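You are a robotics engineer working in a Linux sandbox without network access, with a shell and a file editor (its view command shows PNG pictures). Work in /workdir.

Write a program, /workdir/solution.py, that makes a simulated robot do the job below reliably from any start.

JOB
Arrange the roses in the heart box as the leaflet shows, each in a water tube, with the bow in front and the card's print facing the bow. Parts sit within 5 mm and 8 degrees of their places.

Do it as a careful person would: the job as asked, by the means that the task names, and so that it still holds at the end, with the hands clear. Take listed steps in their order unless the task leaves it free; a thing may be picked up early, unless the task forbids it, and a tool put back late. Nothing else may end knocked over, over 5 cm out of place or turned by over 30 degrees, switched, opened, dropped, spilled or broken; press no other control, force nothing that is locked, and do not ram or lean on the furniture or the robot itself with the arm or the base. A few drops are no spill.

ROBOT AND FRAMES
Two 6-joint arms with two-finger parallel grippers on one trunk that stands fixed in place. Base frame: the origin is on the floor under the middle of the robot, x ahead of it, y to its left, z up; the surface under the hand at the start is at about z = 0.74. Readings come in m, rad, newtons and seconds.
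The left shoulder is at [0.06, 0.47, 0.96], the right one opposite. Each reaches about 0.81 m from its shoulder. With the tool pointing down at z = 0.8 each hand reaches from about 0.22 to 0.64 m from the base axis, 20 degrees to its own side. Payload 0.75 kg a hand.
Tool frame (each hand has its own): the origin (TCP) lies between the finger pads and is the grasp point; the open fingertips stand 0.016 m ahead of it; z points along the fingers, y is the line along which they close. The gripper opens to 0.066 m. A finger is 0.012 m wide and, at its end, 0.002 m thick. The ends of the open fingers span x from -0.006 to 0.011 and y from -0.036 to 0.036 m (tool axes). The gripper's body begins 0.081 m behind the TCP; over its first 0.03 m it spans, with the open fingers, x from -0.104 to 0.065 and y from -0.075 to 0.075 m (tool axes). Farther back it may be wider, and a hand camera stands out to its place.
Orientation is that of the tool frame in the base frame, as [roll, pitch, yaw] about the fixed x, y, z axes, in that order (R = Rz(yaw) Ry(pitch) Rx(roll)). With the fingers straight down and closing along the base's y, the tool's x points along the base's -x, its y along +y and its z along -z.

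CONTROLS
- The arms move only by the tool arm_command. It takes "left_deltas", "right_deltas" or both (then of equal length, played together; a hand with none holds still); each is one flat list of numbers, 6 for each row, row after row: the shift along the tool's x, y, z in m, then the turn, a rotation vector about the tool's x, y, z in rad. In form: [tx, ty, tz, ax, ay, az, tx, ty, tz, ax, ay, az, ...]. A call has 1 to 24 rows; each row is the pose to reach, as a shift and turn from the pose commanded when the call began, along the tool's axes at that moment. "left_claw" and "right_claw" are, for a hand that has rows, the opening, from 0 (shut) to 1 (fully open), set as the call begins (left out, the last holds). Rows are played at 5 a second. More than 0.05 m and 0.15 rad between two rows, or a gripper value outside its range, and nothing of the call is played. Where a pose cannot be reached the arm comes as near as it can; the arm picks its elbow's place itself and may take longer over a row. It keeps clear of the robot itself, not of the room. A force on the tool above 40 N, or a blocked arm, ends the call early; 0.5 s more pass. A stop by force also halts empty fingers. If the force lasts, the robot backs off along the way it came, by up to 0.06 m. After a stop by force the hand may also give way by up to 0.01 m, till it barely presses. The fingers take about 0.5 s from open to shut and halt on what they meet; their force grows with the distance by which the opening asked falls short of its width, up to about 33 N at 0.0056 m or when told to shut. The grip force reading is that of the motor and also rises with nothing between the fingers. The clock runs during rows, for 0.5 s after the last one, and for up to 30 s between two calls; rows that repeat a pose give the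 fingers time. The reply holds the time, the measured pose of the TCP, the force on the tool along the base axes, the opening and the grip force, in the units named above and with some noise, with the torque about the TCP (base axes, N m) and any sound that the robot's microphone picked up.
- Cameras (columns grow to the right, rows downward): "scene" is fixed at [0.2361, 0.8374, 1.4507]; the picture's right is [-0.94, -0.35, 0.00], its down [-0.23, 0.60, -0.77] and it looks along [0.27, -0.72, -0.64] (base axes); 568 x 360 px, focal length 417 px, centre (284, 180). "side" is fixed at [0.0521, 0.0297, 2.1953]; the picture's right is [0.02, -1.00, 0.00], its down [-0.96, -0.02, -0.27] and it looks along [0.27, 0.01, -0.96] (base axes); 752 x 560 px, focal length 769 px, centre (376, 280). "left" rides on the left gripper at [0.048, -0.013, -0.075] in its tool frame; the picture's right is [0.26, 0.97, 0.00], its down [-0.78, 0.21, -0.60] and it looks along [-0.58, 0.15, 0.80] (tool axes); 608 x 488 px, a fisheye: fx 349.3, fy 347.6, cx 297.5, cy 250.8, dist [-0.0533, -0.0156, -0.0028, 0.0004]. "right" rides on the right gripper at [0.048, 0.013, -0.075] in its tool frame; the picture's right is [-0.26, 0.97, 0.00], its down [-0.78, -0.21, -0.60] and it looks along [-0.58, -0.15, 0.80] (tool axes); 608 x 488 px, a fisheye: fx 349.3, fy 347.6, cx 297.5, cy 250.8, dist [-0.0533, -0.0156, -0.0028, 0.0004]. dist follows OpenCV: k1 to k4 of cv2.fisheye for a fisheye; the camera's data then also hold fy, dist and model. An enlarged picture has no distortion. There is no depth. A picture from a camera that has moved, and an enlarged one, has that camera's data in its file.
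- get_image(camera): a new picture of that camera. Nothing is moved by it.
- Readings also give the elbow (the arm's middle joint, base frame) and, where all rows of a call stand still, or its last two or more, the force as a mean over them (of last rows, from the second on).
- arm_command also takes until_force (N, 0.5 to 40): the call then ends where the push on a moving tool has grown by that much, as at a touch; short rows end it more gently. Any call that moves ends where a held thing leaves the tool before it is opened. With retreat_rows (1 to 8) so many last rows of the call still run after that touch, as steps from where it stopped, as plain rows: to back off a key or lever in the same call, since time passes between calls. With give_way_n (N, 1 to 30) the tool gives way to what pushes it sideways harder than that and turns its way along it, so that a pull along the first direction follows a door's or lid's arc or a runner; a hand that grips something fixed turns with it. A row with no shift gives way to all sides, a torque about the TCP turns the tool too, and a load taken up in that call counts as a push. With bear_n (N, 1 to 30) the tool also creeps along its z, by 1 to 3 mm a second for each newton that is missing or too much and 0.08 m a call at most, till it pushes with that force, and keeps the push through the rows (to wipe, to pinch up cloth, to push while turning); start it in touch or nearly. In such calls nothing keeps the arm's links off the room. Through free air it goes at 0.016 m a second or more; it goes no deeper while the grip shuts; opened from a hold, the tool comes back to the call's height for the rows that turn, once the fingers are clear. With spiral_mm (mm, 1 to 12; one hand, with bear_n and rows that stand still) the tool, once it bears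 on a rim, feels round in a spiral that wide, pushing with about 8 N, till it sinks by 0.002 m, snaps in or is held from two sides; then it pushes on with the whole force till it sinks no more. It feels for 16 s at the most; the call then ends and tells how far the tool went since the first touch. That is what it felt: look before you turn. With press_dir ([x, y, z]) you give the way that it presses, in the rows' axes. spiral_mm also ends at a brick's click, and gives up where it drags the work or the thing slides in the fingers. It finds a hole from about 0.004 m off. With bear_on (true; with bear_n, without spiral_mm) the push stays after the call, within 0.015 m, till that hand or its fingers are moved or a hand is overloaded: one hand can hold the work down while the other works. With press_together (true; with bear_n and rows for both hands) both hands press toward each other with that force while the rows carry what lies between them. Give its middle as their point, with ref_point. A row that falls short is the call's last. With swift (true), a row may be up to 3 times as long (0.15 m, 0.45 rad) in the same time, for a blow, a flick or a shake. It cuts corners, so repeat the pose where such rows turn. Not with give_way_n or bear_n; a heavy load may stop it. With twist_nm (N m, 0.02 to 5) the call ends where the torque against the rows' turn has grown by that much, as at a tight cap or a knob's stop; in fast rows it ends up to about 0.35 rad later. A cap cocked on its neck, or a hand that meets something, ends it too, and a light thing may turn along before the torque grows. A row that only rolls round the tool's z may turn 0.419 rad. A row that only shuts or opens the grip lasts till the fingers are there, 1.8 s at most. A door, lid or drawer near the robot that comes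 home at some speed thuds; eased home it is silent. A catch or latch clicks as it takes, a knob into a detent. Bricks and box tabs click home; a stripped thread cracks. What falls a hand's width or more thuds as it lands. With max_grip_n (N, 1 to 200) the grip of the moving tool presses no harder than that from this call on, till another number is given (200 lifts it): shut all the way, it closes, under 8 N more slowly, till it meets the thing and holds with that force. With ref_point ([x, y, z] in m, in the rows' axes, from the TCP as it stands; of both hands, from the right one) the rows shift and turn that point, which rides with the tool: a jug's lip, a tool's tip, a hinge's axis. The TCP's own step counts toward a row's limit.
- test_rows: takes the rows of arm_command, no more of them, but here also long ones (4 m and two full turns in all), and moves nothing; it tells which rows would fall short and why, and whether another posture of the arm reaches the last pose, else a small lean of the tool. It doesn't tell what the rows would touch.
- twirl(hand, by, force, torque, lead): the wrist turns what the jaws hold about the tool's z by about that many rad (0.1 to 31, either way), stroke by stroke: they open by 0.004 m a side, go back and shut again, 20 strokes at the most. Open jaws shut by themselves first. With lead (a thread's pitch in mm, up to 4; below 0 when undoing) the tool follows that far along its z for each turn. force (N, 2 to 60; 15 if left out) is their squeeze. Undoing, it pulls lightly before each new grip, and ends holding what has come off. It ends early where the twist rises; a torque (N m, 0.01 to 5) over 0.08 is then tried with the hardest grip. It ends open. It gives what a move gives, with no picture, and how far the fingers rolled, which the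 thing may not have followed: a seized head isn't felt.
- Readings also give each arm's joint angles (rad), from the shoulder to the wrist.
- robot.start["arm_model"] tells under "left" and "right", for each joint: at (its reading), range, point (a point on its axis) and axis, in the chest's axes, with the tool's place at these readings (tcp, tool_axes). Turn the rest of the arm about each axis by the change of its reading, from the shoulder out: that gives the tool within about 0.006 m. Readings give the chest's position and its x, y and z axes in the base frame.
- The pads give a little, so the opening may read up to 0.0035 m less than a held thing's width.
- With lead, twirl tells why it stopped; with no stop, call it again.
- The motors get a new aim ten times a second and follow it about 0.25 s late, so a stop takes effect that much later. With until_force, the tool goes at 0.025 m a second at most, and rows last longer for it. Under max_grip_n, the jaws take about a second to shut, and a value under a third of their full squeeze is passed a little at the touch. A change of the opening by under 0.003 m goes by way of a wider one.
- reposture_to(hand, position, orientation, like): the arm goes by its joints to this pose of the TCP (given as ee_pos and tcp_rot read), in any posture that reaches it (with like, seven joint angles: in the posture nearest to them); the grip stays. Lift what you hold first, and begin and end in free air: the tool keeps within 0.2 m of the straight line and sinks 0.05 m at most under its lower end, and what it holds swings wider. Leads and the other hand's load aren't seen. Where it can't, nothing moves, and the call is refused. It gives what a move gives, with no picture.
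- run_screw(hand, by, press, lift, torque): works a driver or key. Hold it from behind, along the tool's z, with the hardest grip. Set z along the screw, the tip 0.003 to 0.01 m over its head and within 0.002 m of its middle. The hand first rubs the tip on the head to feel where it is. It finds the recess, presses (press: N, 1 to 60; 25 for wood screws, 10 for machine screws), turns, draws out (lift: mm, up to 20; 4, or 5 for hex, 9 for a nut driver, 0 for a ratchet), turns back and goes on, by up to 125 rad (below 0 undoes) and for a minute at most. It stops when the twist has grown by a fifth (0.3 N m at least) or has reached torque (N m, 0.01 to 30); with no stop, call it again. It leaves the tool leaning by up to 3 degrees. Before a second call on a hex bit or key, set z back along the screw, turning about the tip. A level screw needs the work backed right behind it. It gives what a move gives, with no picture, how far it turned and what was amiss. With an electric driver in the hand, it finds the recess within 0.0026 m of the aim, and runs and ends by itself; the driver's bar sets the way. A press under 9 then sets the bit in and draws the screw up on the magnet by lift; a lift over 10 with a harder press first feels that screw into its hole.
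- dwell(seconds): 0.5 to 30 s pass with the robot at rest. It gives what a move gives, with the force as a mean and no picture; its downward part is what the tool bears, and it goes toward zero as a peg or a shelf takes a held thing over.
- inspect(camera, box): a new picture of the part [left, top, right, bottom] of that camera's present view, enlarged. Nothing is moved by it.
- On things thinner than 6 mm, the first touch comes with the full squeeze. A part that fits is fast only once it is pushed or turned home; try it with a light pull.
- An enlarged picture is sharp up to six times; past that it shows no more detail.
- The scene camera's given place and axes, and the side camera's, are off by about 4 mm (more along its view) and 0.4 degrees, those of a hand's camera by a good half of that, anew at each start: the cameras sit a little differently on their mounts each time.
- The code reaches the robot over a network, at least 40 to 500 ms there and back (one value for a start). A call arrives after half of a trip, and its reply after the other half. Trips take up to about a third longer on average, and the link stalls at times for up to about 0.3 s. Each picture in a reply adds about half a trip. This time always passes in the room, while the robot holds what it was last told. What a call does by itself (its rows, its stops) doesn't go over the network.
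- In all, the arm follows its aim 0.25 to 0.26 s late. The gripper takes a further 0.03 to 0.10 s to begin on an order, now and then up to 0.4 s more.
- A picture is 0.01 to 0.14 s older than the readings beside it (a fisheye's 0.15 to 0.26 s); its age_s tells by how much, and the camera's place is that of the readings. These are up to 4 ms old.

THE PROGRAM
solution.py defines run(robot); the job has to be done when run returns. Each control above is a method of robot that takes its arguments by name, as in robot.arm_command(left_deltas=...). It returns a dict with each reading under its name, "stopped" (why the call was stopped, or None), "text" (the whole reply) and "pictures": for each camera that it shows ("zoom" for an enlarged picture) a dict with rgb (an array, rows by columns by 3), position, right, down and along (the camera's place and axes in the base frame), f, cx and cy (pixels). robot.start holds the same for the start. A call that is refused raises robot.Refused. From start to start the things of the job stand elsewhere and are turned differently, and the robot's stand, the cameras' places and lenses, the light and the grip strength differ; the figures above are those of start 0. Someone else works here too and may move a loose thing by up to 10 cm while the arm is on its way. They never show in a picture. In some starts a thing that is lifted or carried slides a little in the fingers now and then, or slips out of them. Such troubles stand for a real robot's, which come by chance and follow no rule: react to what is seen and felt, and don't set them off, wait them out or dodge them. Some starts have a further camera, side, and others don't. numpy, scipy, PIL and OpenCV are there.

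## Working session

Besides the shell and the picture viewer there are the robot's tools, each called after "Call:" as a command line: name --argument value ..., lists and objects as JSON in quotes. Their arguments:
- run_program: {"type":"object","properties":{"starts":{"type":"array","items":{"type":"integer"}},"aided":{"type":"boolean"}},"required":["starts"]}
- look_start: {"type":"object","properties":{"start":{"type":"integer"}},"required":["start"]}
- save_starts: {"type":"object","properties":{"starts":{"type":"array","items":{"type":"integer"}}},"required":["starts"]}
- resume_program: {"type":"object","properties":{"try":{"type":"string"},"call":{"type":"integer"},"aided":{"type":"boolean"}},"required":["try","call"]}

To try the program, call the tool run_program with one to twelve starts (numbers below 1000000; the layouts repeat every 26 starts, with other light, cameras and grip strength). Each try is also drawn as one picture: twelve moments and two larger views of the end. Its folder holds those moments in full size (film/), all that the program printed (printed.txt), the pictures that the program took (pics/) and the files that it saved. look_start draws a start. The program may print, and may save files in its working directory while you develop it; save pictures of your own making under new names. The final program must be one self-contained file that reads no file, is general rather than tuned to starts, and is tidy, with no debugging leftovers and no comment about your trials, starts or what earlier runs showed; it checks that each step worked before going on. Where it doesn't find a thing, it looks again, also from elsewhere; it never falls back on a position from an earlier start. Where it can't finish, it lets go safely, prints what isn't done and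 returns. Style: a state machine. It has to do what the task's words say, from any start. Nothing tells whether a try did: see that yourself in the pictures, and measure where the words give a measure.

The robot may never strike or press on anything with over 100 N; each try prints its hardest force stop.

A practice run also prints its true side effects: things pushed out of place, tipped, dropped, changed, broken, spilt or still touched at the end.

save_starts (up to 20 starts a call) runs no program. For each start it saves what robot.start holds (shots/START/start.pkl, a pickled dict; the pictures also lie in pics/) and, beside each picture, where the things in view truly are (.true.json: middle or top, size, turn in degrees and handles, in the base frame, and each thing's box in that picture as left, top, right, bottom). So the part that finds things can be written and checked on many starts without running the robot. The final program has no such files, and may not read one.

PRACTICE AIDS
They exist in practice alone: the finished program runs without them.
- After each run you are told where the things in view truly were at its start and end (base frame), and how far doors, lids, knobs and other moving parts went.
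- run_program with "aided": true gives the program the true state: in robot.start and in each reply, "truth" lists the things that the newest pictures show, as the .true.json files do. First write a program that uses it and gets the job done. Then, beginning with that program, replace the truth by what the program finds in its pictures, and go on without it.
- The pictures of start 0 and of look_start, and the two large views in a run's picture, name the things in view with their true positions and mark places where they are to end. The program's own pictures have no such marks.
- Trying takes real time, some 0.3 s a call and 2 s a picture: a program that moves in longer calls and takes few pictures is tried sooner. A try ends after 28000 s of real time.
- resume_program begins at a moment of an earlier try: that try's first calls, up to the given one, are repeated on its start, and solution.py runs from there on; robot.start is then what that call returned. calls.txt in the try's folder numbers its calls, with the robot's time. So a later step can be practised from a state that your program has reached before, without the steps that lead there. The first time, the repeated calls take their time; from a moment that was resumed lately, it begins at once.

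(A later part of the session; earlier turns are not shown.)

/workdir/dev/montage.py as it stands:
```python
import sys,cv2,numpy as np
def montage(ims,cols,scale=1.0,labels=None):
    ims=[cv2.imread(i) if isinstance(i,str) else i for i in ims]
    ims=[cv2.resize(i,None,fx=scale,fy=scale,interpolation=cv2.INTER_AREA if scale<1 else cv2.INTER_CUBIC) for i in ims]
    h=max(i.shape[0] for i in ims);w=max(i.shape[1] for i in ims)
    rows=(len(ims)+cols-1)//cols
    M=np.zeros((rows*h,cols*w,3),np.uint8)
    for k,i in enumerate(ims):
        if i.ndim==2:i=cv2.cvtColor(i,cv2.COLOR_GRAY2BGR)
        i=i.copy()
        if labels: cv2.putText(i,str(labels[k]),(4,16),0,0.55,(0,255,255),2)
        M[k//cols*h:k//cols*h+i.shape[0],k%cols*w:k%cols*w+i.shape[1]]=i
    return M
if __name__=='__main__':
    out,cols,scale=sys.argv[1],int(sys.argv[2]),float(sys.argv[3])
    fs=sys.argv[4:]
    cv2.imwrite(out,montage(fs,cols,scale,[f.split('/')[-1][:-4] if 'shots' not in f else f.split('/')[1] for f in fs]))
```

View /workdir/out/side0.png

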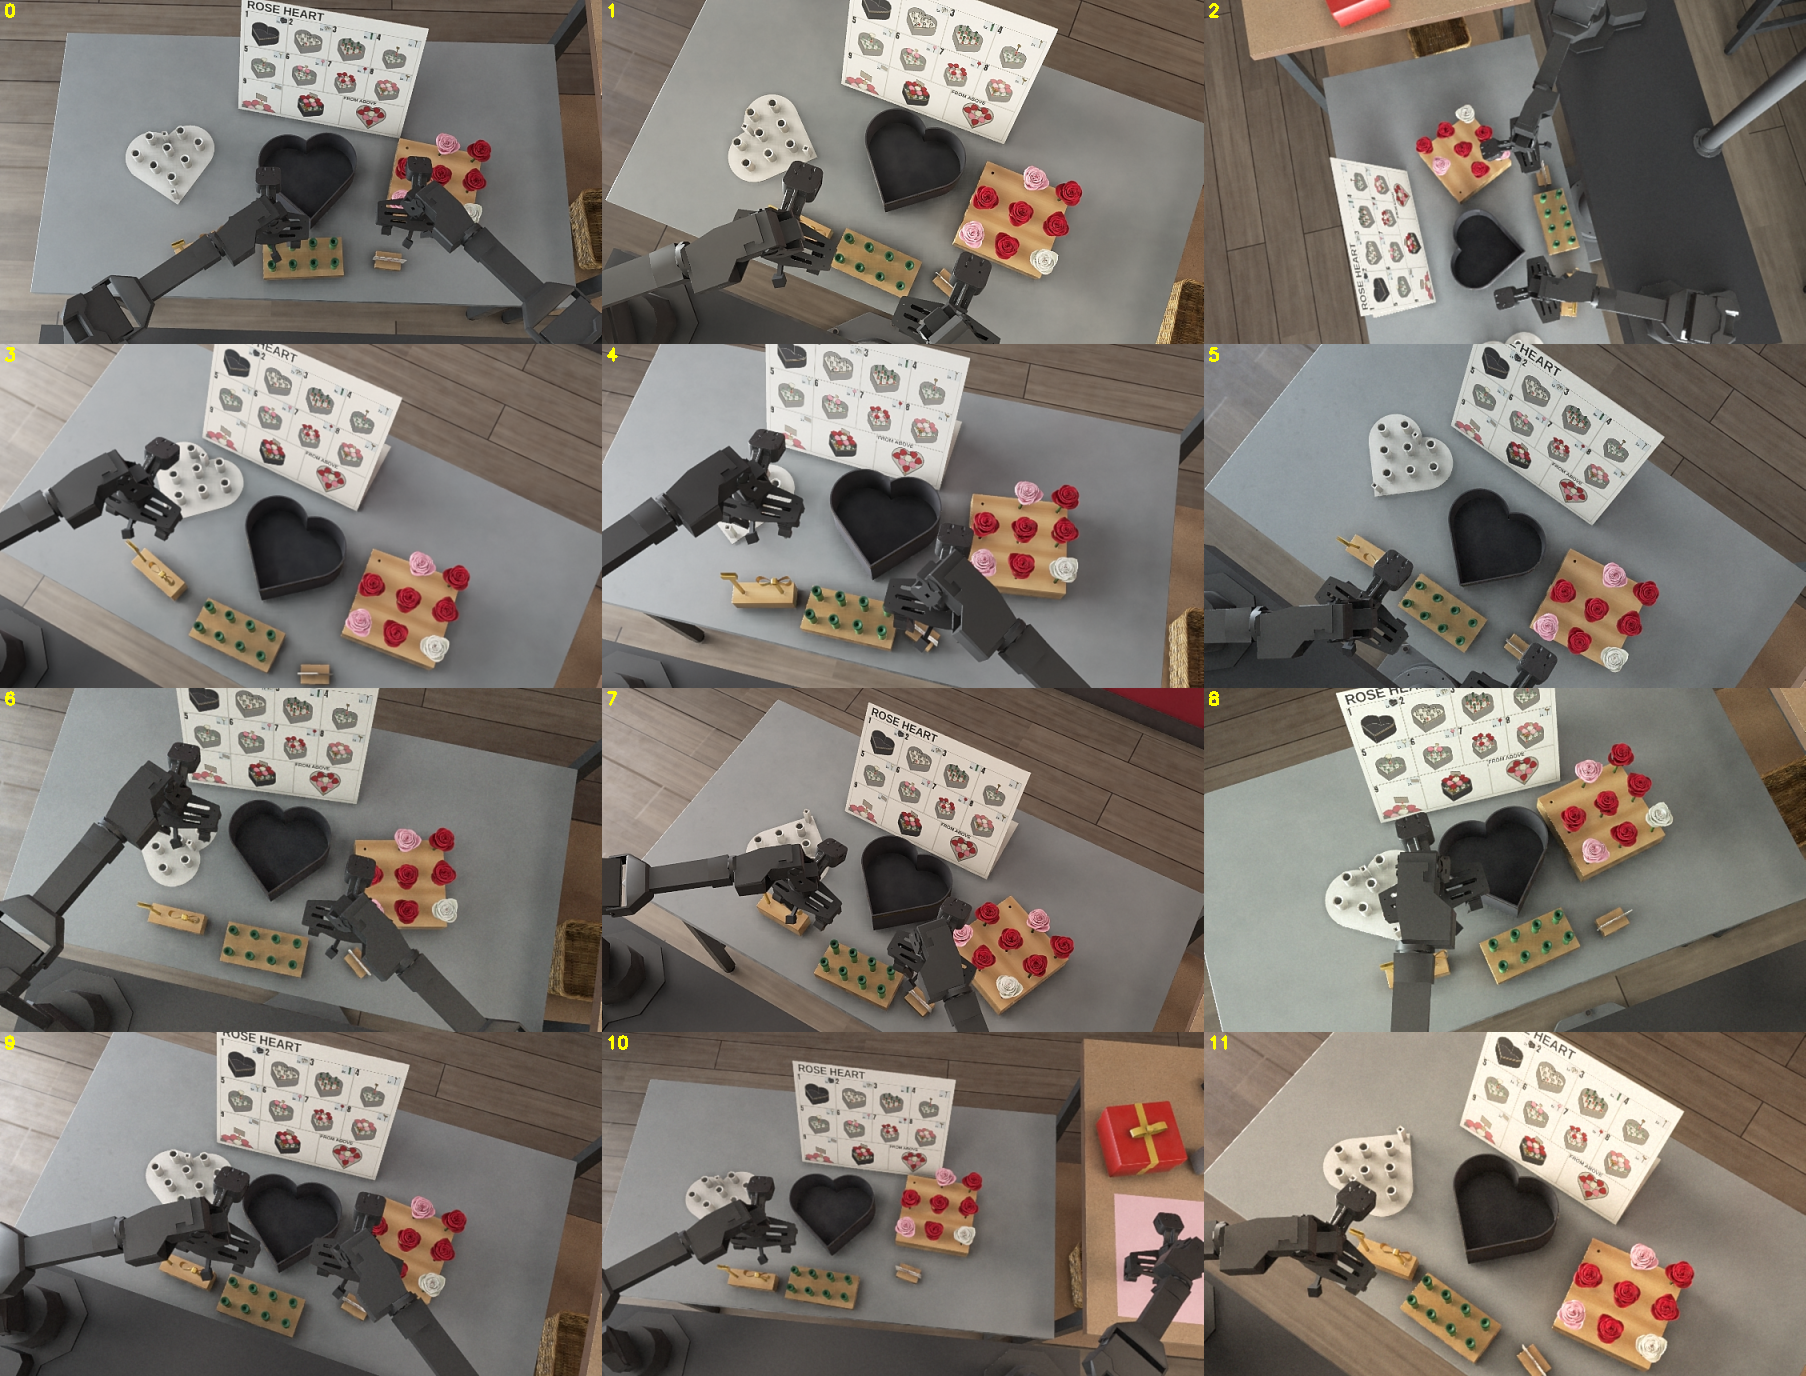

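```bash
cd /workdir && cat > solution.py <<'E'
import numpy as np, cv2
def run(robot):
    def sv(n,r):
        for c,p in r['pictures'].items():
            print(n,c,{a:(b if a!='rgb' else b.shape) for a,b in p.items()})
            cv2.imwrite(f'{n}_{c}.png',p['rgb'][:,:,::-1])
    r=robot.inspect(camera='side',box=[290,0,540,180]); sv('leaf',r); print(r['text'])
    r=robot.inspect(camera='side',box=[295,0,420,100]); sv('leafa',r)
    r=robot.inspect(camera='side',box=[410,25,535,125]); sv('leafb',r)
    r=robot.inspect(camera='side',box=[295,70,420,165]); sv('leafc',r)
    r=robot.inspect(camera='side',box=[400,80,525,175]); sv('leafd',r)
    r=robot.inspect(camera='side',box=[150,150,280,265]); sv('ins',r)
    r=robot.inspect(camera='left',box=[380,130,570,270]); sv('bow',r); print(r['text'])
    r=robot.inspect(camera='left',box=[200,50,330,170]); sv('tub',r)
    r=robot.inspect(camera='right',box=[230,35,360,125]); sv('card',r)
    print([k for k in dir(robot)])
E
```

```text
(no output)
```

Call:
run_program --starts '[0]' --aided true

```text
start 0: the program ran to its end; ended at 3 s after 9 calls; force stops 0; side effects: none; picture: runs/003_start0/film.png
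truly, at the start (base frame, m): heart box middle [0.541, 0.025, 0.783], turned -86.0 degrees; tube insert middle [0.587, 0.368, 0.765], turned -77.0 degrees; capped water tube middle [0.328, 0.103, 0.785], turned -86.0 degrees; short red rose middle [0.54, -0.278, 0.81], turned -101.0 degrees; capped water tube middle [0.331, 0.055, 0.785], turned -86.0 degrees; short pink rose middle [0.476, -0.186, 0.81], turned -54.0 degrees; capped water tube middle [0.334, 0.008, 0.785], turned -86.0 degrees; short pink rose middle [0.618, -0.294, 0.81], turned -7.0 degrees; capped water tube middle [0.337, -0.04, 0.785], turned -86.0 degrees; short white rose middle [0.447, -0.342, 0.81], turned 40.0 degrees; capped water tube middle [0.376, 0.107, 0.785], turned -86.0 degrees; short red rose middle [0.526, -0.357, 0.81], turned 87.0 degrees; capped water tube middle [0.379, 0.059, 0.785], turned -86.0 degrees; short red rose middle [0.463, -0.263, 0.81], turned 134.0 degrees; capped water tube middle [0.382, 0.011, 0.785], turned -86.0 degrees; short red rose middle [0.604, -0.373, 0.81], turned -179.0 degrees
truly, at the end (base frame, m): heart box middle [0.541, 0.025, 0.783], turned -86.0 degrees; tube insert middle [0.587, 0.368, 0.765], turned -77.0 degrees; capped water tube middle [0.328, 0.103, 0.785], turned -86.0 degrees; short red rose middle [0.54, -0.278, 0.81], turned -101.0 degrees; capped water tube middle [0.331, 0.055, 0.785], turned -86.0 degrees; short pink rose middle [0.476, -0.186, 0.81], turned -54.0 degrees; capped water tube middle [0.334, 0.008, 0.785], turned -86.0 degrees; short pink rose middle [0.618, -0.294, 0.81], turned -7.0 degrees; capped water tube middle [0.337, -0.04, 0.785], turned -86.0 degrees; short white rose middle [0.447, -0.342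, 0.81], turned 40.0 degrees; capped water tube middle [0.376, 0.107, 0.785], turned -86.0 degrees; short red rose middle [0.526, -0.357, 0.81], turned 87.0 degrees; capped water tube middle [0.379, 0.059, 0.785], turned -86.0 degrees; short red rose middle [0.463, -0.263, 0.81], turned 134.0 degrees; capped water tube middle [0.382, 0.011, 0.785], turned -86.0 degrees; short red rose middle [0.604, -0.373, 0.81], turned -179.0 degrees
), 'along': array([ 0.2653,  0.0066, -0.9641]), 'f': 4308.0, 'cx': 479.6, 'cy': 1568.0, 'age_s': 0.06, 'rgb': (560, 752, 3)}
leafb zoom {'position': array([0.0521, 0.0297, 2.1953]), 'right': array([ 0.0249, -0.9997,  0.    ]), 'down': array([-0.9638, -0.024 , -0.2654]), 'along': array([ 0.2653,  0.0066, -0.9641]), 'f': 4308.0, 'cx': -164.4, 'cy': 1428.0, 'age_s': 0.086, 'rgb': (560, 752, 3)}
leafc zoom {'position': array([0.0521, 0.0297, 2.1953]), 'right': array([ 0.0249, -0.9997,  0.    ]), 'down': array([-0.9638, -0.024 , -0.2654]), 'along': array([ 0.2653,  0.0066, -0.9641]), 'f': 4534.8, 'cx': 485.1, 'cy': 1237.9, 'age_s': 0.046, 'rgb': (560, 752, 3)}
leafd zoom {'position': array([0.0521, 0.0297, 2.1953]), 'right': array([ 0.0249, -0.9997,  0.    ]), 'down': array([-0.9638, -0.024 , -0.2654]), 'along': array([ 0.2653,  0.0066, -0.9641]), 'f': 4534.8, 'cx': -133.9, 'cy': 1178.9, 'age_s': 0.072, 'rgb': (560, 752, 3)}
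ins zoom {'position': array([0.0521, 0.0297, 2.1953]), 'right': array([ 0.0249, -0.9997,  0.    ]), 'down': array([-0.9638, -0.024 , -0.2654]), 'along': array([ 0.2653,  0.0066, -0.9641]), 'f': 3746.1, 'cx': 1160.0, 'cy': 633.0, 'age_s': 0.078, 'rgb': (560, 752, 3)}
bow zoom {'position': array([0.2922, 0.0841, 1.0695]), 'right': array([-0.2509,  0.9679,  0.0186]), 'down': array([0.7818, 0.1913, 0.5934]), 'along': array([ 0.5707,  0.1635, -0.8047]), 'f': 661.6, 'cx': -160.1, 'cy': 449.8, 'age_s': 0.23, 'rgb': (608, 608, 3)}
1.89 times; it has an f, cx and cy of its own
tub zoom {'position': array([0.2922, 0.0841, 1.0695]), 'right': array([-0.2508,  0.9679,  0.0187]), 'down': array([0.7818, 0.1912, 0.5934]), 'along': array([ 0.5707,  0.1635, -0.8047]), 'f': 1325.1, 'cx': 455.4, 'cy': 923.3, 'age_s': 0.246, 'rgb': (608, 608, 3)}
card zoom {'position': array([ 0.3313, -0.1627,  1.0452]), 'right': array([ 0.2534,  0.9673, -0.0121]), 'down': array([ 0.7818, -0.1974,  0.5914]), 'along': array([ 0.5697, -0.1594, -0.8063]), 'f': 1347.4, 'cx': 315.8, 'cy': 1068.6, 'age_s': 0.158, 'rgb': (608, 608, 3)}
['Refused', '__class__', '__delattr__', '__dict__', '__dir__', '__doc__', '__eq__', '__firstlineno__', '__format__', '__ge__', '__getattr__', '__getattribute__', '__getstate__', '__gt__', '__hash__', '__init__', '__init_subclass__', '__le__', '__lt__', '__module__', '__ne__', '__new__', '__reduce__', '__reduce_ex__', '__repr__', '__setattr__', '__sizeof__', '__static_attributes__', '__str__', '__subclasshook__', '__weakref__', '_answer', '_n', 'start']
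```

```bash
cd /workdir && ls runs/003_start0 runs/003_start0/pics; cat runs/003_start0/calls.txt; python3 dev/montage.py out/a.png 2 1.2 runs/003_start0/leaf[abcd]_zoom.png;  python3 dev/montage.py out/b.png 2 1.0 runs/003_start0/{ins,bow,tub,card}_zoom.png
```

```text
runs/003_start0:
bow_zoom.png
calls.txt
card_zoom.png
film
film.png
ins_zoom.png
leaf_zoom.png
leafa_zoom.png
leafb_zoom.png
leafc_zoom.png
leafd_zoom.png
pics
printed.txt
solution.py
tub_zoom.png

runs/003_start0/pics:
000_left.json
000_left.png
000_right.json
000_right.png
000_scene.json
000_scene.png
000_side.json
000_side.png
001_zoom.json
001_zoom.png
002_zoom.json
002_zoom.png
003_zoom.json
003_zoom.png
004_zoom.json
004_zoom.png
005_zoom.json
005_zoom.png
006_zoom.json
006_zoom.png
007_zoom.json
007_zoom.png
008_zoom.json
008_zoom.png
009_zoom.json
009_zoom.png
1 0.2 s inspect
2 0.5 s inspect
3 0.9 s inspect
4 1.2 s inspect
5 1.6 s inspect
6 1.9 s inspect
7 2.3 s inspect
8 2.6 s inspect
9 3.0 s inspect
```

View /workdir/out/a.png

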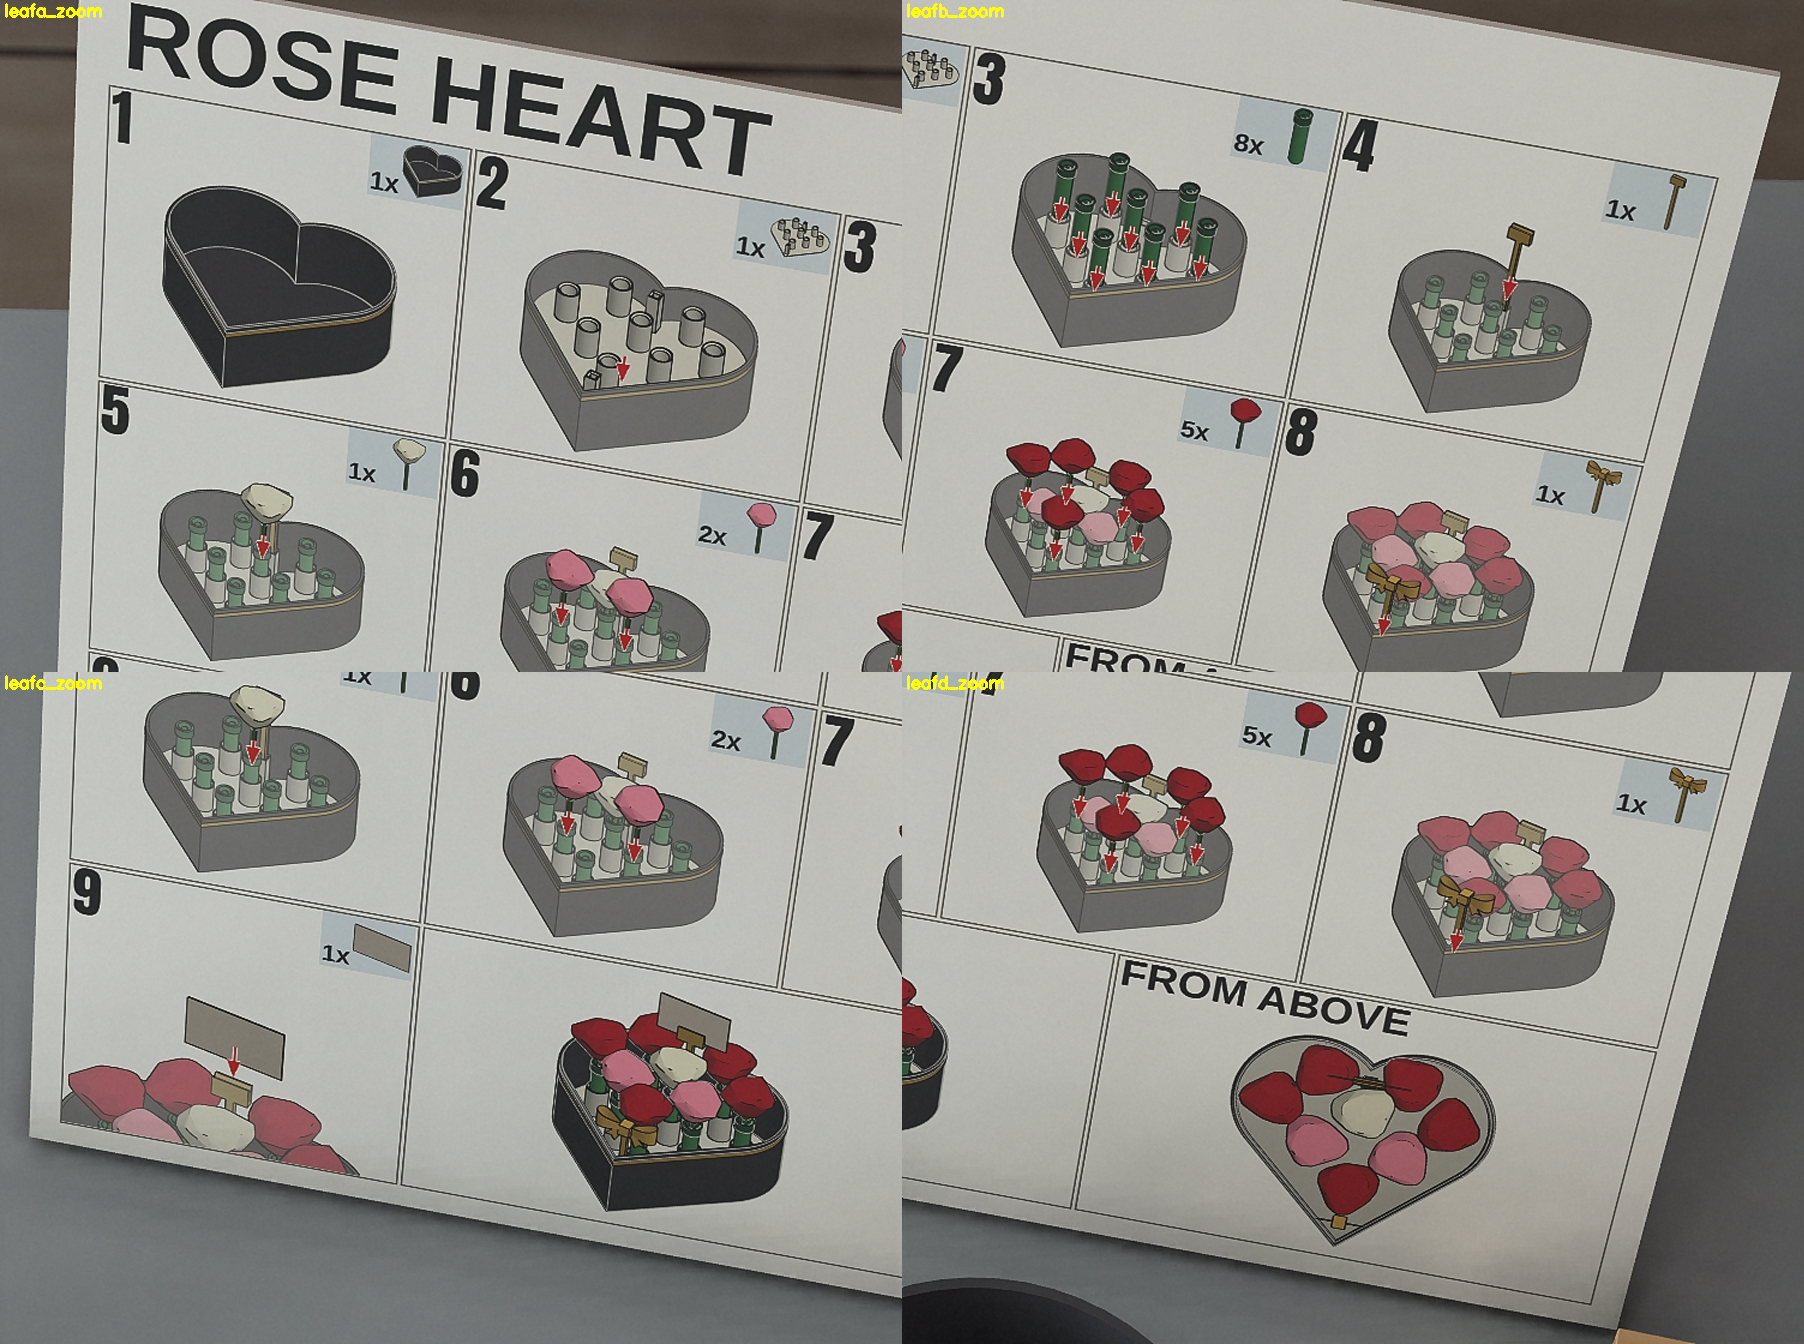

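View /workdir/out/b.png

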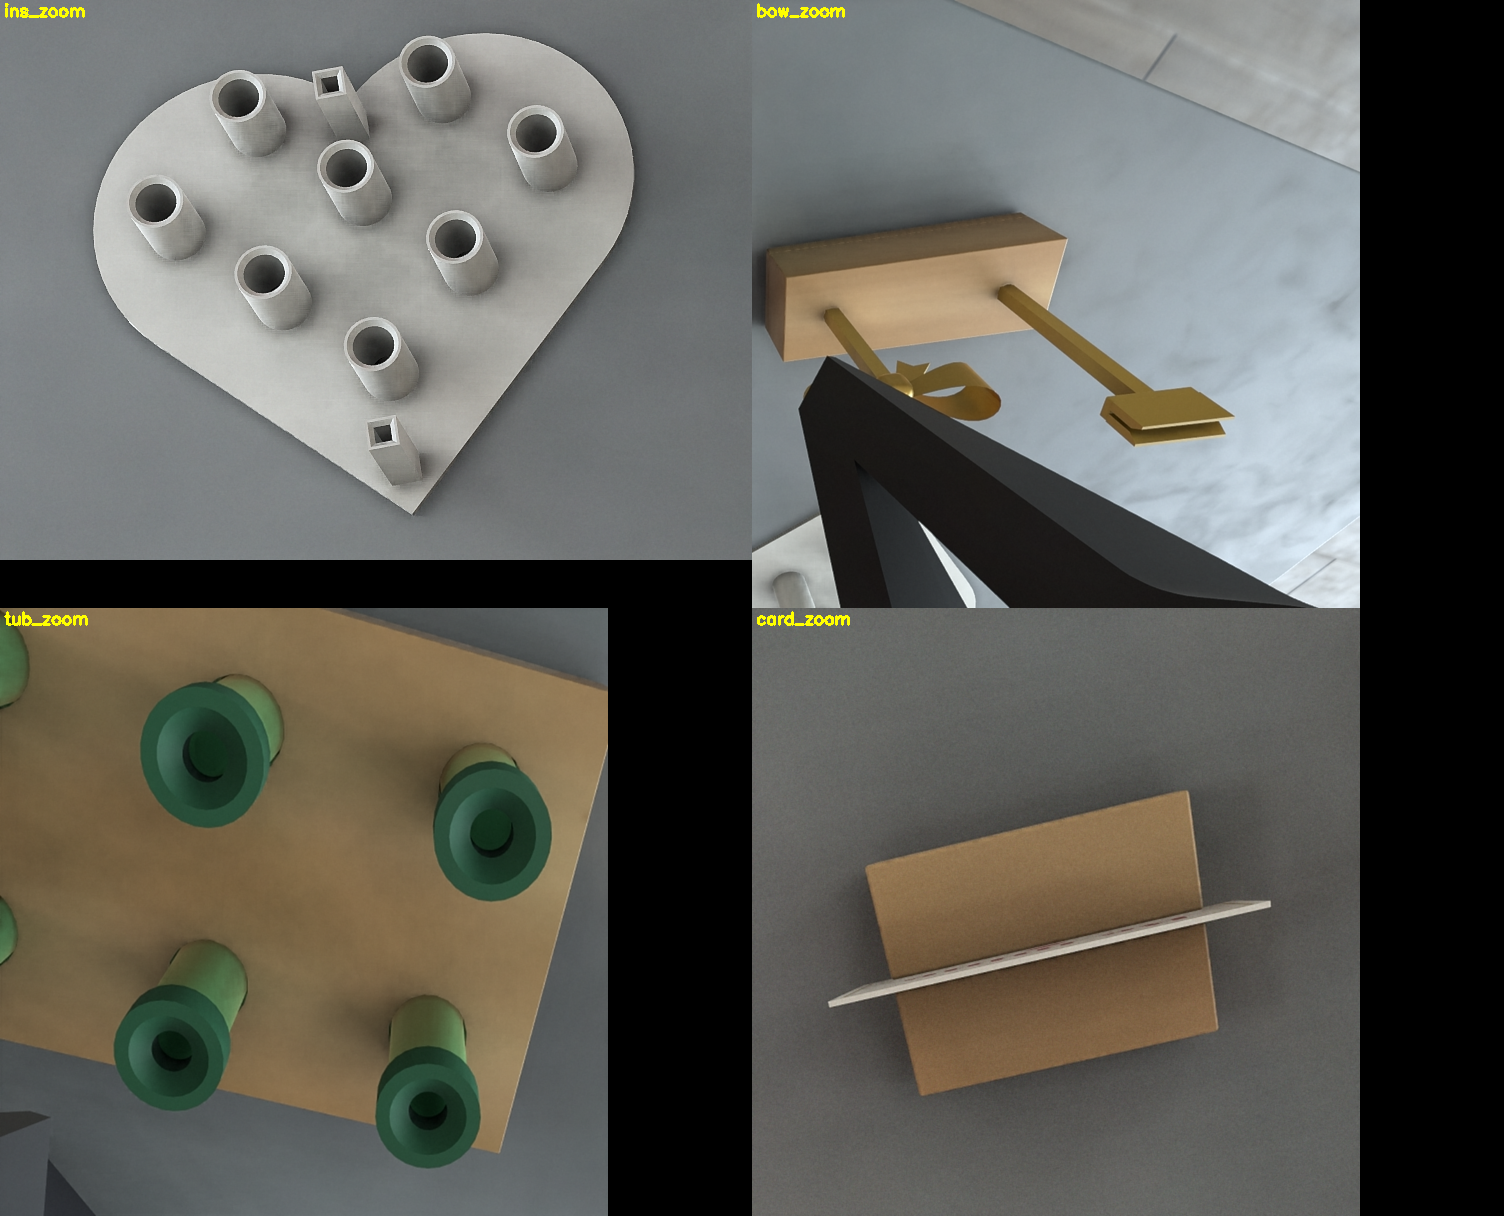

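```bash
cd /workdir
cat > dev/base0.py <<'E'
import numpy as np, cv2, pickle, time
from scipy.spatial.transform import Rotation as Rot
LOG=[]
def pose(r,h):
    T=np.eye(4);T[:3,:3]=Rot.from_euler('xyz',r[h+'_tcp_rot']).as_matrix();T[:3,3]=r[h+'_ee_pos'];return T
def tool(p,yaw=0,tilt=0):
    T=np.eye(4);T[:3,:3]=Rot.from_euler('z',yaw,degrees=True).as_matrix()@Rot.from_euler('y',-tilt,degrees=True).as_matrix()@np.diag([-1,1,-1.]);T[:3,3]=p;return T
class Bot:
    def __init__(s,robot):
        s.r=robot;s.last=robot.start;s.cmd={h:pose(robot.start,h) for h in('left','right')};s.n=0
    def call(s,name,**k):
        r=getattr(s.r,name)(**k);s.n+=1
        LOG.append((s.n,name,k,{a:b for a,b in r.items() if a!='pictures'},list(r.get('pictures',{}))))
        if 'left_ee_pos' in r: s.last=r
        return r
    def go(s,h,T,step=0.03,rstep=0.12,hold=0,claw=None,**k):
        D=np.linalg.inv(s.cmd[h])@T
        v=np.r_[D[:3,3],Rot.from_matrix(D[:3,:3]).as_rotvec()]
        n=int(max(1,np.ceil(np.linalg.norm(v[:3])/step),np.ceil(np.linalg.norm(v[3:])/rstep)))
        if n+hold>24:
            M=np.eye(4);M[:3,3]=v[:3]/2;M[:3,:3]=Rot.from_rotvec(v[3:]/2).as_matrix()
            s.go(h,s.cmd[h]@M,step,rstep,0,claw,**k);return s.go(h,T,step,rstep,hold,claw,**k)
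        rows=[v*(i+1)/n for i in range(n)]+[v]*hold
        a={h+'_deltas':[float(x) for x in np.ravel(rows)]}
        if claw is not None:a[h+'_claw']=claw
        r=s.call('arm_command',**a,**k);s.cmd[h]=T.copy()
        return r
    def err(s,h,T=None):
        T=s.cmd[h] if T is None else T;M=pose(s.last,h)
        return np.r_[(M[:3,3]-T[:3,3])*1000,np.degrees(Rot.from_matrix(M[:3,:3]@T[:3,:3].T).as_rotvec())].round(1)
def run(robot):
    try: body(Bot(robot))
    finally: pickle.dump(LOG,open('log.pkl','wb'))
E
cat dev/base0.py > solution.py; cat >> solution.py <<'E'
def body(b):
    np.set_printoptions(suppress=True,linewidth=150)
    h='left'
    t0=time.time()
    for p,yaw,tilt in [((.5,.36,.95),0,0),((.55,.37,.88),0,0),((.55,.37,.84),0,0),((.55,.37,.86),0,20),((.56,.40,.86),-45,0),((.58,.41,.86),-90,0),((.58,.33,.86),90,0),((.56,.34,.86),45,15),((.55,.37,.86),0,-15),((.55,.37,.88),0,0),
        ((.45,.2,.95),-30,0),((.33,.07,.90),-45,0),((.33,.07,.90),-45,20),((.32,.03,.90),0,0),((.3,.25,.95),0,0),((.31,.32,.93),-60,10),((.46,.08,.95),-40,10)]:
        r=b.go(h,tool(p,yaw,tilt),hold=1)
        print(p,yaw,tilt,b.err(h),r['left_contact_force'],r['time'],r['stopped'],list(r['pictures']),round(time.time()-t0,1))
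        r=b.call('get_image',camera=h)
    print(r['text']); print(b.last['text'])
    T=tool((.45,.25,.93),-20,10)
    b.go(h,T)
    for ax in range(3):
        for d in [1,1,1,1,1,1,-1,-1,-1,-1,-1,-1,-1,-1]:
            C=b.cmd[h].copy();C[ax,3]+=d*.0015
            r=b.go(h,C)
            print(ax,((C-T)[:3,3]*1000).round(1),b.err(h,T),r['left_contact_force'])
    print(round(time.time()-t0,1))
E
```

```text
(no output)
```

Call:
run_program --starts '[0]' --aided true

```text
start 0: the program ran to its end; ended at 89 s after 78 calls; force stops 0; side effects: none; picture: runs/004_start0/film.png
truly, at the start (base frame, m): heart box middle [0.541, 0.025, 0.783], turned -86.0 degrees; tube insert middle [0.587, 0.368, 0.765], turned -77.0 degrees; capped water tube middle [0.328, 0.103, 0.785], turned -86.0 degrees; short red rose middle [0.54, -0.278, 0.81], turned -101.0 degrees; capped water tube middle [0.331, 0.055, 0.785], turned -86.0 degrees; short pink rose middle [0.476, -0.186, 0.81], turned -54.0 degrees; capped water tube middle [0.334, 0.008, 0.785], turned -86.0 degrees; short pink rose middle [0.618, -0.294, 0.81], turned -7.0 degrees; capped water tube middle [0.337, -0.04, 0.785], turned -86.0 degrees; short white rose middle [0.447, -0.342, 0.81], turned 40.0 degrees; capped water tube middle [0.376, 0.107, 0.785], turned -86.0 degrees; short red rose middle [0.526, -0.357, 0.81], turned 87.0 degrees; capped water tube middle [0.379, 0.059, 0.785], turned -86.0 degrees; short red rose middle [0.463, -0.263, 0.81], turned 134.0 degrees; capped water tube middle [0.382, 0.011, 0.785], turned -86.0 degrees; short red rose middle [0.604, -0.373, 0.81], turned -179.0 degrees
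truly, at the end (base frame, m): heart box middle [0.541, 0.025, 0.783], turned -86.0 degrees; tube insert middle [0.587, 0.368, 0.765], turned -77.0 degrees; capped water tube middle [0.328, 0.103, 0.785], turned -86.0 degrees; short red rose middle [0.54, -0.278, 0.81], turned -101.0 degrees; capped water tube middle [0.331, 0.055, 0.785], turned -86.0 degrees; short pink rose middle [0.476, -0.186, 0.81], turned -54.0 degrees; capped water tube middle [0.334, 0.008, 0.785], turned -86.0 degrees; short pink rose middle [0.618, -0.294, 0.81], turned -7.0 degrees; capped water tube middle [0.337, -0.04, 0.785], turned -86.0 degrees; short white rose middle [0.447, -0.342, 0.81], turned 40.0 degrees; capped water tube middle [0.376, 0.107, 0.785], turned -86.0 degrees; short red rose middle [0.526, -0.357, 0.81], turned 87.0 degrees; capped water tube middle [0.379, 0.059, 0.785], turned -86.0 degrees; short red rose middle [0.463, -0.263, 0.81], turned 134.0 degrees; capped water tube middle [0.382, 0.011, 0.785], turned -86.0 degrees; short red rose middle [0.604, -0.373, 0.81], turned -179.0 degrees
6 -0.2] [-5.7, 3.5, -3.6]
0 [9. 0. 0.] [ 5.7 -0.9 -1.4 -0.2  0.4 -0.1] [-7.9, 3.6, -1.9]
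0 [7.5 0.  0. ] [ 6.1 -1.  -0.6 -0.4  0.4 -0.1] [-2.8, 0.4, -1.5]
0 [6. 0. 0.] [ 6.1 -1.  -0.6 -0.4  0.4 -0.1] [2.3, -0.8, -0.2]
0 [4.5 0.  0. ] [ 5.6 -0.8 -1.1 -0.3  0.5 -0.1] [7.3, -4.5, 0.3]
0 [3. 0. 0.] [ 4.3  0.  -3.  -0.1  0.8 -0.1] [8.2, -5.1, 0.5]
0 [1.5 0.  0. ] [ 3.   0.2 -4.7 -0.1  0.9  0. ] [10.1, -4.6, 0.5]
0 [0. 0. 0.] [ 1.7  0.  -6.1 -0.   1.   0. ] [10.0, -6.6, -0.7]
0 [-1.5  0.   0. ] [-0.6 -0.1 -6.3 -0.   1.   0. ] [10.8, -6.4, -0.2]
0 [-3.  0.  0.] [-2.  -0.1 -6.3 -0.2  1.   0. ] [9.9, -5.8, -0.4]
1 [-3.   1.5  0. ] [-2.6  0.3 -6.5 -0.2  1.   0. ] [11.0, -6.0, -1.1]
1 [-3.  3.  0.] [-2.9  0.5 -5.9 -0.1  0.9 -0.1] [9.9, -5.7, -0.4]
1 [-3.   4.5  0. ] [-3.   2.7 -5.8 -0.   1.  -0.1] [10.1, -6.4, 0.5]
1 [-3.  6.  0.] [-2.7  3.9 -6.3 -0.   1.  -0.1] [9.8, -4.7, -0.4]
1 [-3.   7.5  0. ] [-2.9  6.1 -6.4 -0.   1.  -0.1] [9.8, -6.0, -0.3]
1 [-3.  9.  0.] [-3.3  6.8 -6.1 -0.   1.  -0.2] [9.8, -5.9, -1.0]
1 [-3.   7.5  0. ] [-3.4  6.8 -6.1 -0.   1.  -0.2] [6.5, -4.1, -2.1]
1 [-3.  6.  0.] [-3.5  6.7 -6.  -0.   1.  -0. ] [4.8, -0.8, -2.1]
1 [-3.   4.5  0. ] [-4.   5.6 -6.  -0.   1.  -0. ] [0.9, 0.4, -2.0]
1 [-3.  3.  0.] [-4.4  4.5 -5.8 -0.1  0.9  0. ] [0.3, -0.2, -3.0]
1 [-3.   1.5  0. ] [-4.4  3.3 -4.9 -0.2  0.8  0. ] [-3.6, 3.0, -3.5]
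1 [-3.  0.  0.] [-5.3  1.5 -4.7 -0.2  0.8  0. ] [-4.3, 3.0, -2.9]
1 [-3.  -1.5  0. ] [-4.9  0.2 -3.7 -0.4  0.8  0.1] [-5.0, 3.7, -3.4]
1 [-3. -3.  0.] [-4.8 -1.2 -2.6 -0.4  0.6  0.1] [-5.3, 3.2, -2.5]
2 [-3.  -3.   1.5] [-4.7 -1.4 -1.7 -0.4  0.7  0.1] [-6.1, 3.9, -2.0]
2 [-3. -3.  3.] [-5.1 -2.  -1.  -0.3  0.7  0.1] [-4.8, 3.6, -4.4]
2 [-3.  -3.   4.5] [-4.7 -2.3  0.9 -0.3  0.7  0.1] [-3.0, 2.6, -3.4]
2 [-3. -3.  6.] [-5.2 -2.   0.9 -0.2  0.9  0.1] [-2.8, 3.2, -3.7]
2 [-3.  -3.   7.5] [-4.7 -2.2  2.2 -0.2  0.9  0.1] [-3.7, 2.8, -3.0]
2 [-3. -3.  9.] [-5.1 -2.   2.4 -0.2  1.   0.1] [-3.1, 2.7, -4.3]
2 [-3.  -3.   7.5] [-5.  -2.   2.7 -0.2  1.   0.1] [-2.0, 1.5, -3.8]
2 [-3. -3.  6.] [-4.6 -2.3  2.8 -0.2  0.9  0.1] [1.1, -0.9, 0.2]
2 [-3.  -3.   4.5] [-3.6 -2.9  3.2 -0.3  0.6  0.1] [1.8, -0.1, 0.7]
2 [-3. -3.  3.] [-3.2 -3.1  3.3 -0.4  0.6 -0. ] [1.6, -0.2, 1.0]
2 [-3.  -3.   1.5] [-2.5 -3.5  3.4 -0.5  0.3  0.1] [0.6, -0.5, 1.9]
2 [-3. -3.  0.] [-1.5 -4.2  3.4 -0.7  0.1  0.1] [3.2, -2.4, 3.9]
2 [-3.  -3.  -1.5] [-2.5 -3.8  1.6 -0.7  0.1 -0. ] [3.7, -1.4, 2.5]
2 [-3. -3. -3.] [-2.6 -3.8  1.3 -0.7  0.1 -0. ] [-0.2, -0.5, 2.0]
85.4
```

```bash
cd /workdir; cat $(ls -d runs/* | tail -1)/printed.txt
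```

```text
(0.5, 0.36, 0.95) 0 0 [-2.5 -0.6 -0.1 -0.3  0.3  0.1] [-10.5, 2.4, -2.2] 3.1 None [] 2.3
(0.55, 0.37, 0.88) 0 0 [-2.8 -2.4 -0.9 -0.3  0.8 -0.1] [-10.6, 1.8, 0.5] 4.9 None [] 4.7
(0.55, 0.37, 0.84) 0 0 [ 1.3 -2.9  2.9 -0.7 -0.2 -0.2] [2.2, -0.3, 3.2] 6.6 None [] 7.3
(0.55, 0.37, 0.86) 0 20 [-1.1 -0.8 -9.8 -0.7  1.5 -0.2] [11.8, -3.1, -3.4] 8.4 None [] 10.0
(0.56, 0.4, 0.86) -45 0 [-2.4 -4.4 -1.6 -0.8  0.4 -0. ] [-12.4, 1.3, -0.3] 11.3 None [] 13.2
(0.58, 0.41, 0.86) -90 0 [-2.3 -4.1 -2.3 -0.7  0.5  0.2] [-13.4, 1.4, -0.5] 13.9 None [] 16.1
(0.58, 0.33, 0.86) 90 0 [-1.3 -1.4 -1.5 -0.7  0.4 -0.1] [-13.0, 2.9, -0.4] 21.6 None [] 22.3
(0.56, 0.34, 0.86) 45 15 [ -1.1  -1.7 -11.   -0.4   1.3   0.6] [13.4, -5.2, -2.2] 24.2 None [] 25.8
(0.55, 0.37, 0.86) 0 -15 [-1.2 -2.7 -1.3 -0.6  0.3  0.1] [-14.7, 3.1, -0.1] 27.1 None [] 29.0
(0.55, 0.37, 0.88) 0 0 [ -1.2  -0.9 -11.   -0.6   1.7  -0.1] [13.8, -2.7, -1.2] 28.9 None [] 31.3
(0.45, 0.2, 0.95) -30 0 [ -3.2   1.1 -13.4   0.5   1.3   0.1] [0.0, 0.4, -5.7] 31.6 None [] 33.8
(0.33, 0.07, 0.9) -45 0 [-3.6  3.7  1.5  0.1 -0.1 -0. ] [-5.9, 8.8, -1.2] 34.3 None [] 37.7
(0.33, 0.07, 0.9) -45 20 [ 0.7  0.2 -5.8  0.6  0.5 -0.1] [7.3, -9.3, -1.0] 36.1 None [] 40.2
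(0.32, 0.03, 0.9) 0 0 [-0.7  1.3  1.2 -0.  -0.1 -0.5] [-6.8, 12.0, -1.4] 39.0 None [] 44.4
(0.3, 0.25, 0.95) 0 0 [ 1.2 -1.3 -3.2 -0.2  0.1 -0.1] [6.6, -7.0, -0.1] 41.8 None [] 47.7
(0.31, 0.32, 0.93) -60 10 [ 0.8 -2.4 -0.1 -0.1  0.3 -0.1] [7.4, -4.2, 1.2] 44.9 None [] 50.9
(0.46, 0.08, 0.95) -40 10 [ 1.8  1.3  1.1 -0.4  0.2 -0.2] [-11.1, 10.8, -3.8] 48.1 None [] 55.1
taken
time: 48.1
left_ee_pos: [0.4618, 0.0813, 0.9511]
left_tcp_rot: [-3.133, 0.176, 2.442]
left_contact_force: [-11.1, 10.8, -3.8]
left_ft_torque: [-0.21, -0.12, -0.01]
left_finger_gap: 0.0659
left_finger_force: 0.0
left_joint angles: [0.77, 0.63, 0.0, 1.005, -0.003, 1.33, 0.07]
left_elbow: [0.221, 0.313, 1.1671]
right_ee_pos: [0.3779, -0.1762, 0.9702]
right_tcp_rot: [-3.131, -0.01, -3.14]
right_contact_force: [0.5, -2.1, 0.1]
right_ft_torque: [0.01, 0.0, 0.03]
right_finger_gap: 0.0659
right_finger_force: 0.0
right_joint angles: [0.747, 0.288, 0.0, 1.487, 0.0, 1.382, 0.744]
right_elbow: [0.1639, -0.373, 1.2312]
left joints allow a turn about the tool's z of: [3.142, -2.967]
chest position: [0.0001, 0.0, 0.96]
chest axes: [[1.0, 0.0, 0.0], [0.0, 1.0, 0.0], [0.0, 0.0, 1.0]]
0 [1.5 0.  0. ] [ 1.5 -1.4 -5.8 -0.   0.8 -0. ] [3.0, -2.7, -1.4]
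0 [3. 0. 0.] [ 1.9 -0.7 -5.6 -0.1  0.9 -0. ] [0.9, -1.4, -3.1]
0 [4.5 0.  0. ] [ 2.1 -0.8 -5.6 -0.1  0.9 -0. ] [-2.4, 0.8, -3.2]
0 [6. 0. 0.] [ 3.  -1.1 -4.4 -0.2  0.7 -0.2] [-5.0, 1.9, -3.2]
0 [7.5 0.  0. ] [ 4.3 -1.1 -2.3 -0.2  0.6 -0.2] [-5.7, 3.5, -3.6]
0 [9. 0. 0.] [ 5.7 -0.9 -1.4 -0.2  0.4 -0.1] [-7.9, 3.6, -1.9]
0 [7.5 0.  0. ] [ 6.1 -1.  -0.6 -0.4  0.4 -0.1] [-2.8, 0.4, -1.5]
0 [6. 0. 0.] [ 6.1 -1.  -0.6 -0.4  0.4 -0.1] [2.3, -0.8, -0.2]
0 [4.5 0.  0. ] [ 5.6 -0.8 -1.1 -0.3  0.5 -0.1] [7.3, -4.5, 0.3]
0 [3. 0. 0.] [ 4.3  0.  -3.  -0.1  0.8 -0.1] [8.2, -5.1, 0.5]
0 [1.5 0.  0. ] [ 3.   0.2 -4.7 -0.1  0.9  0. ] [10.1, -4.6, 0.5]
0 [0. 0. 0.] [ 1.7  0.  -6.1 -0.   1.   0. ] [10.0, -6.6, -0.7]
0 [-1.5  0.   0. ] [-0.6 -0.1 -6.3 -0.   1.   0. ] [10.8, -6.4, -0.2]
0 [-3.  0.  0.] [-2.  -0.1 -6.3 -0.2  1.   0. ] [9.9, -5.8, -0.4]
1 [-3.   1.5  0. ] [-2.6  0.3 -6.5 -0.2  1.   0. ] [11.0, -6.0, -1.1]
1 [-3.  3.  0.] [-2.9  0.5 -5.9 -0.1  0.9 -0.1] [9.9, -5.7, -0.4]
1 [-3.   4.5  0. ] [-3.   2.7 -5.8 -0.   1.  -0.1] [10.1, -6.4, 0.5]
1 [-3.  6.  0.] [-2.7  3.9 -6.3 -0.   1.  -0.1] [9.8, -4.7, -0.4]
1 [-3.   7.5  0. ] [-2.9  6.1 -6.4 -0.   1.  -0.1] [9.8, -6.0, -0.3]
1 [-3.  9.  0.] [-3.3  6.8 -6.1 -0.   1.  -0.2] [9.8, -5.9, -1.0]
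1 [-3.   7.5  0. ] [-3.4  6.8 -6.1 -0.   1.  -0.2] [6.5, -4.1, -2.1]
1 [-3.  6.  0.] [-3.5  6.7 -6.  -0.   1.  -0. ] [4.8, -0.8, -2.1]
1 [-3.   4.5  0. ] [-4.   5.6 -6.  -0.   1.  -0. ] [0.9, 0.4, -2.0]
1 [-3.  3.  0.] [-4.4  4.5 -5.8 -0.1  0.9  0. ] [0.3, -0.2, -3.0]
1 [-3.   1.5  0. ] [-4.4  3.3 -4.9 -0.2  0.8  0. ] [-3.6, 3.0, -3.5]
1 [-3.  0.  0.] [-5.3  1.5 -4.7 -0.2  0.8  0. ] [-4.3, 3.0, -2.9]
1 [-3.  -1.5  0. ] [-4.9  0.2 -3.7 -0.4  0.8  0.1] [-5.0, 3.7, -3.4]
1 [-3. -3.  0.] [-4.8 -1.2 -2.6 -0.4  0.6  0.1] [-5.3, 3.2, -2.5]
2 [-3.  -3.   1.5] [-4.7 -1.4 -1.7 -0.4  0.7  0.1] [-6.1, 3.9, -2.0]
2 [-3. -3.  3.] [-5.1 -2.  -1.  -0.3  0.7  0.1] [-4.8, 3.6, -4.4]
2 [-3.  -3.   4.5] [-4.7 -2.3  0.9 -0.3  0.7  0.1] [-3.0, 2.6, -3.4]
2 [-3. -3.  6.] [-5.2 -2.   0.9 -0.2  0.9  0.1] [-2.8, 3.2, -3.7]
2 [-3.  -3.   7.5] [-4.7 -2.2  2.2 -0.2  0.9  0.1] [-3.7, 2.8, -3.0]
2 [-3. -3.  9.] [-5.1 -2.   2.4 -0.2  1.   0.1] [-3.1, 2.7, -4.3]
2 [-3.  -3.   7.5] [-5.  -2.   2.7 -0.2  1.   0.1] [-2.0, 1.5, -3.8]
2 [-3. -3.  6.] [-4.6 -2.3  2.8 -0.2  0.9  0.1] [1.1, -0.9, 0.2]
2 [-3.  -3.   4.5] [-3.6 -2.9  3.2 -0.3  0.6  0.1] [1.8, -0.1, 0.7]
2 [-3. -3.  3.] [-3.2 -3.1  3.3 -0.4  0.6 -0. ] [1.6, -0.2, 1.0]
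2 [-3.  -3.   1.5] [-2.5 -3.5  3.4 -0.5  0.3  0.1] [0.6, -0.5, 1.9]
2 [-3. -3.  0.] [-1.5 -4.2  3.4 -0.7  0.1  0.1] [3.2, -2.4, 3.9]
2 [-3.  -3.  -1.5] [-2.5 -3.8  1.6 -0.7  0.1 -0. ] [3.7, -1.4, 2.5]
2 [-3. -3. -3.] [-2.6 -3.8  1.3 -0.7  0.1 -0. ] [-0.2, -0.5, 2.0]
85.4
```

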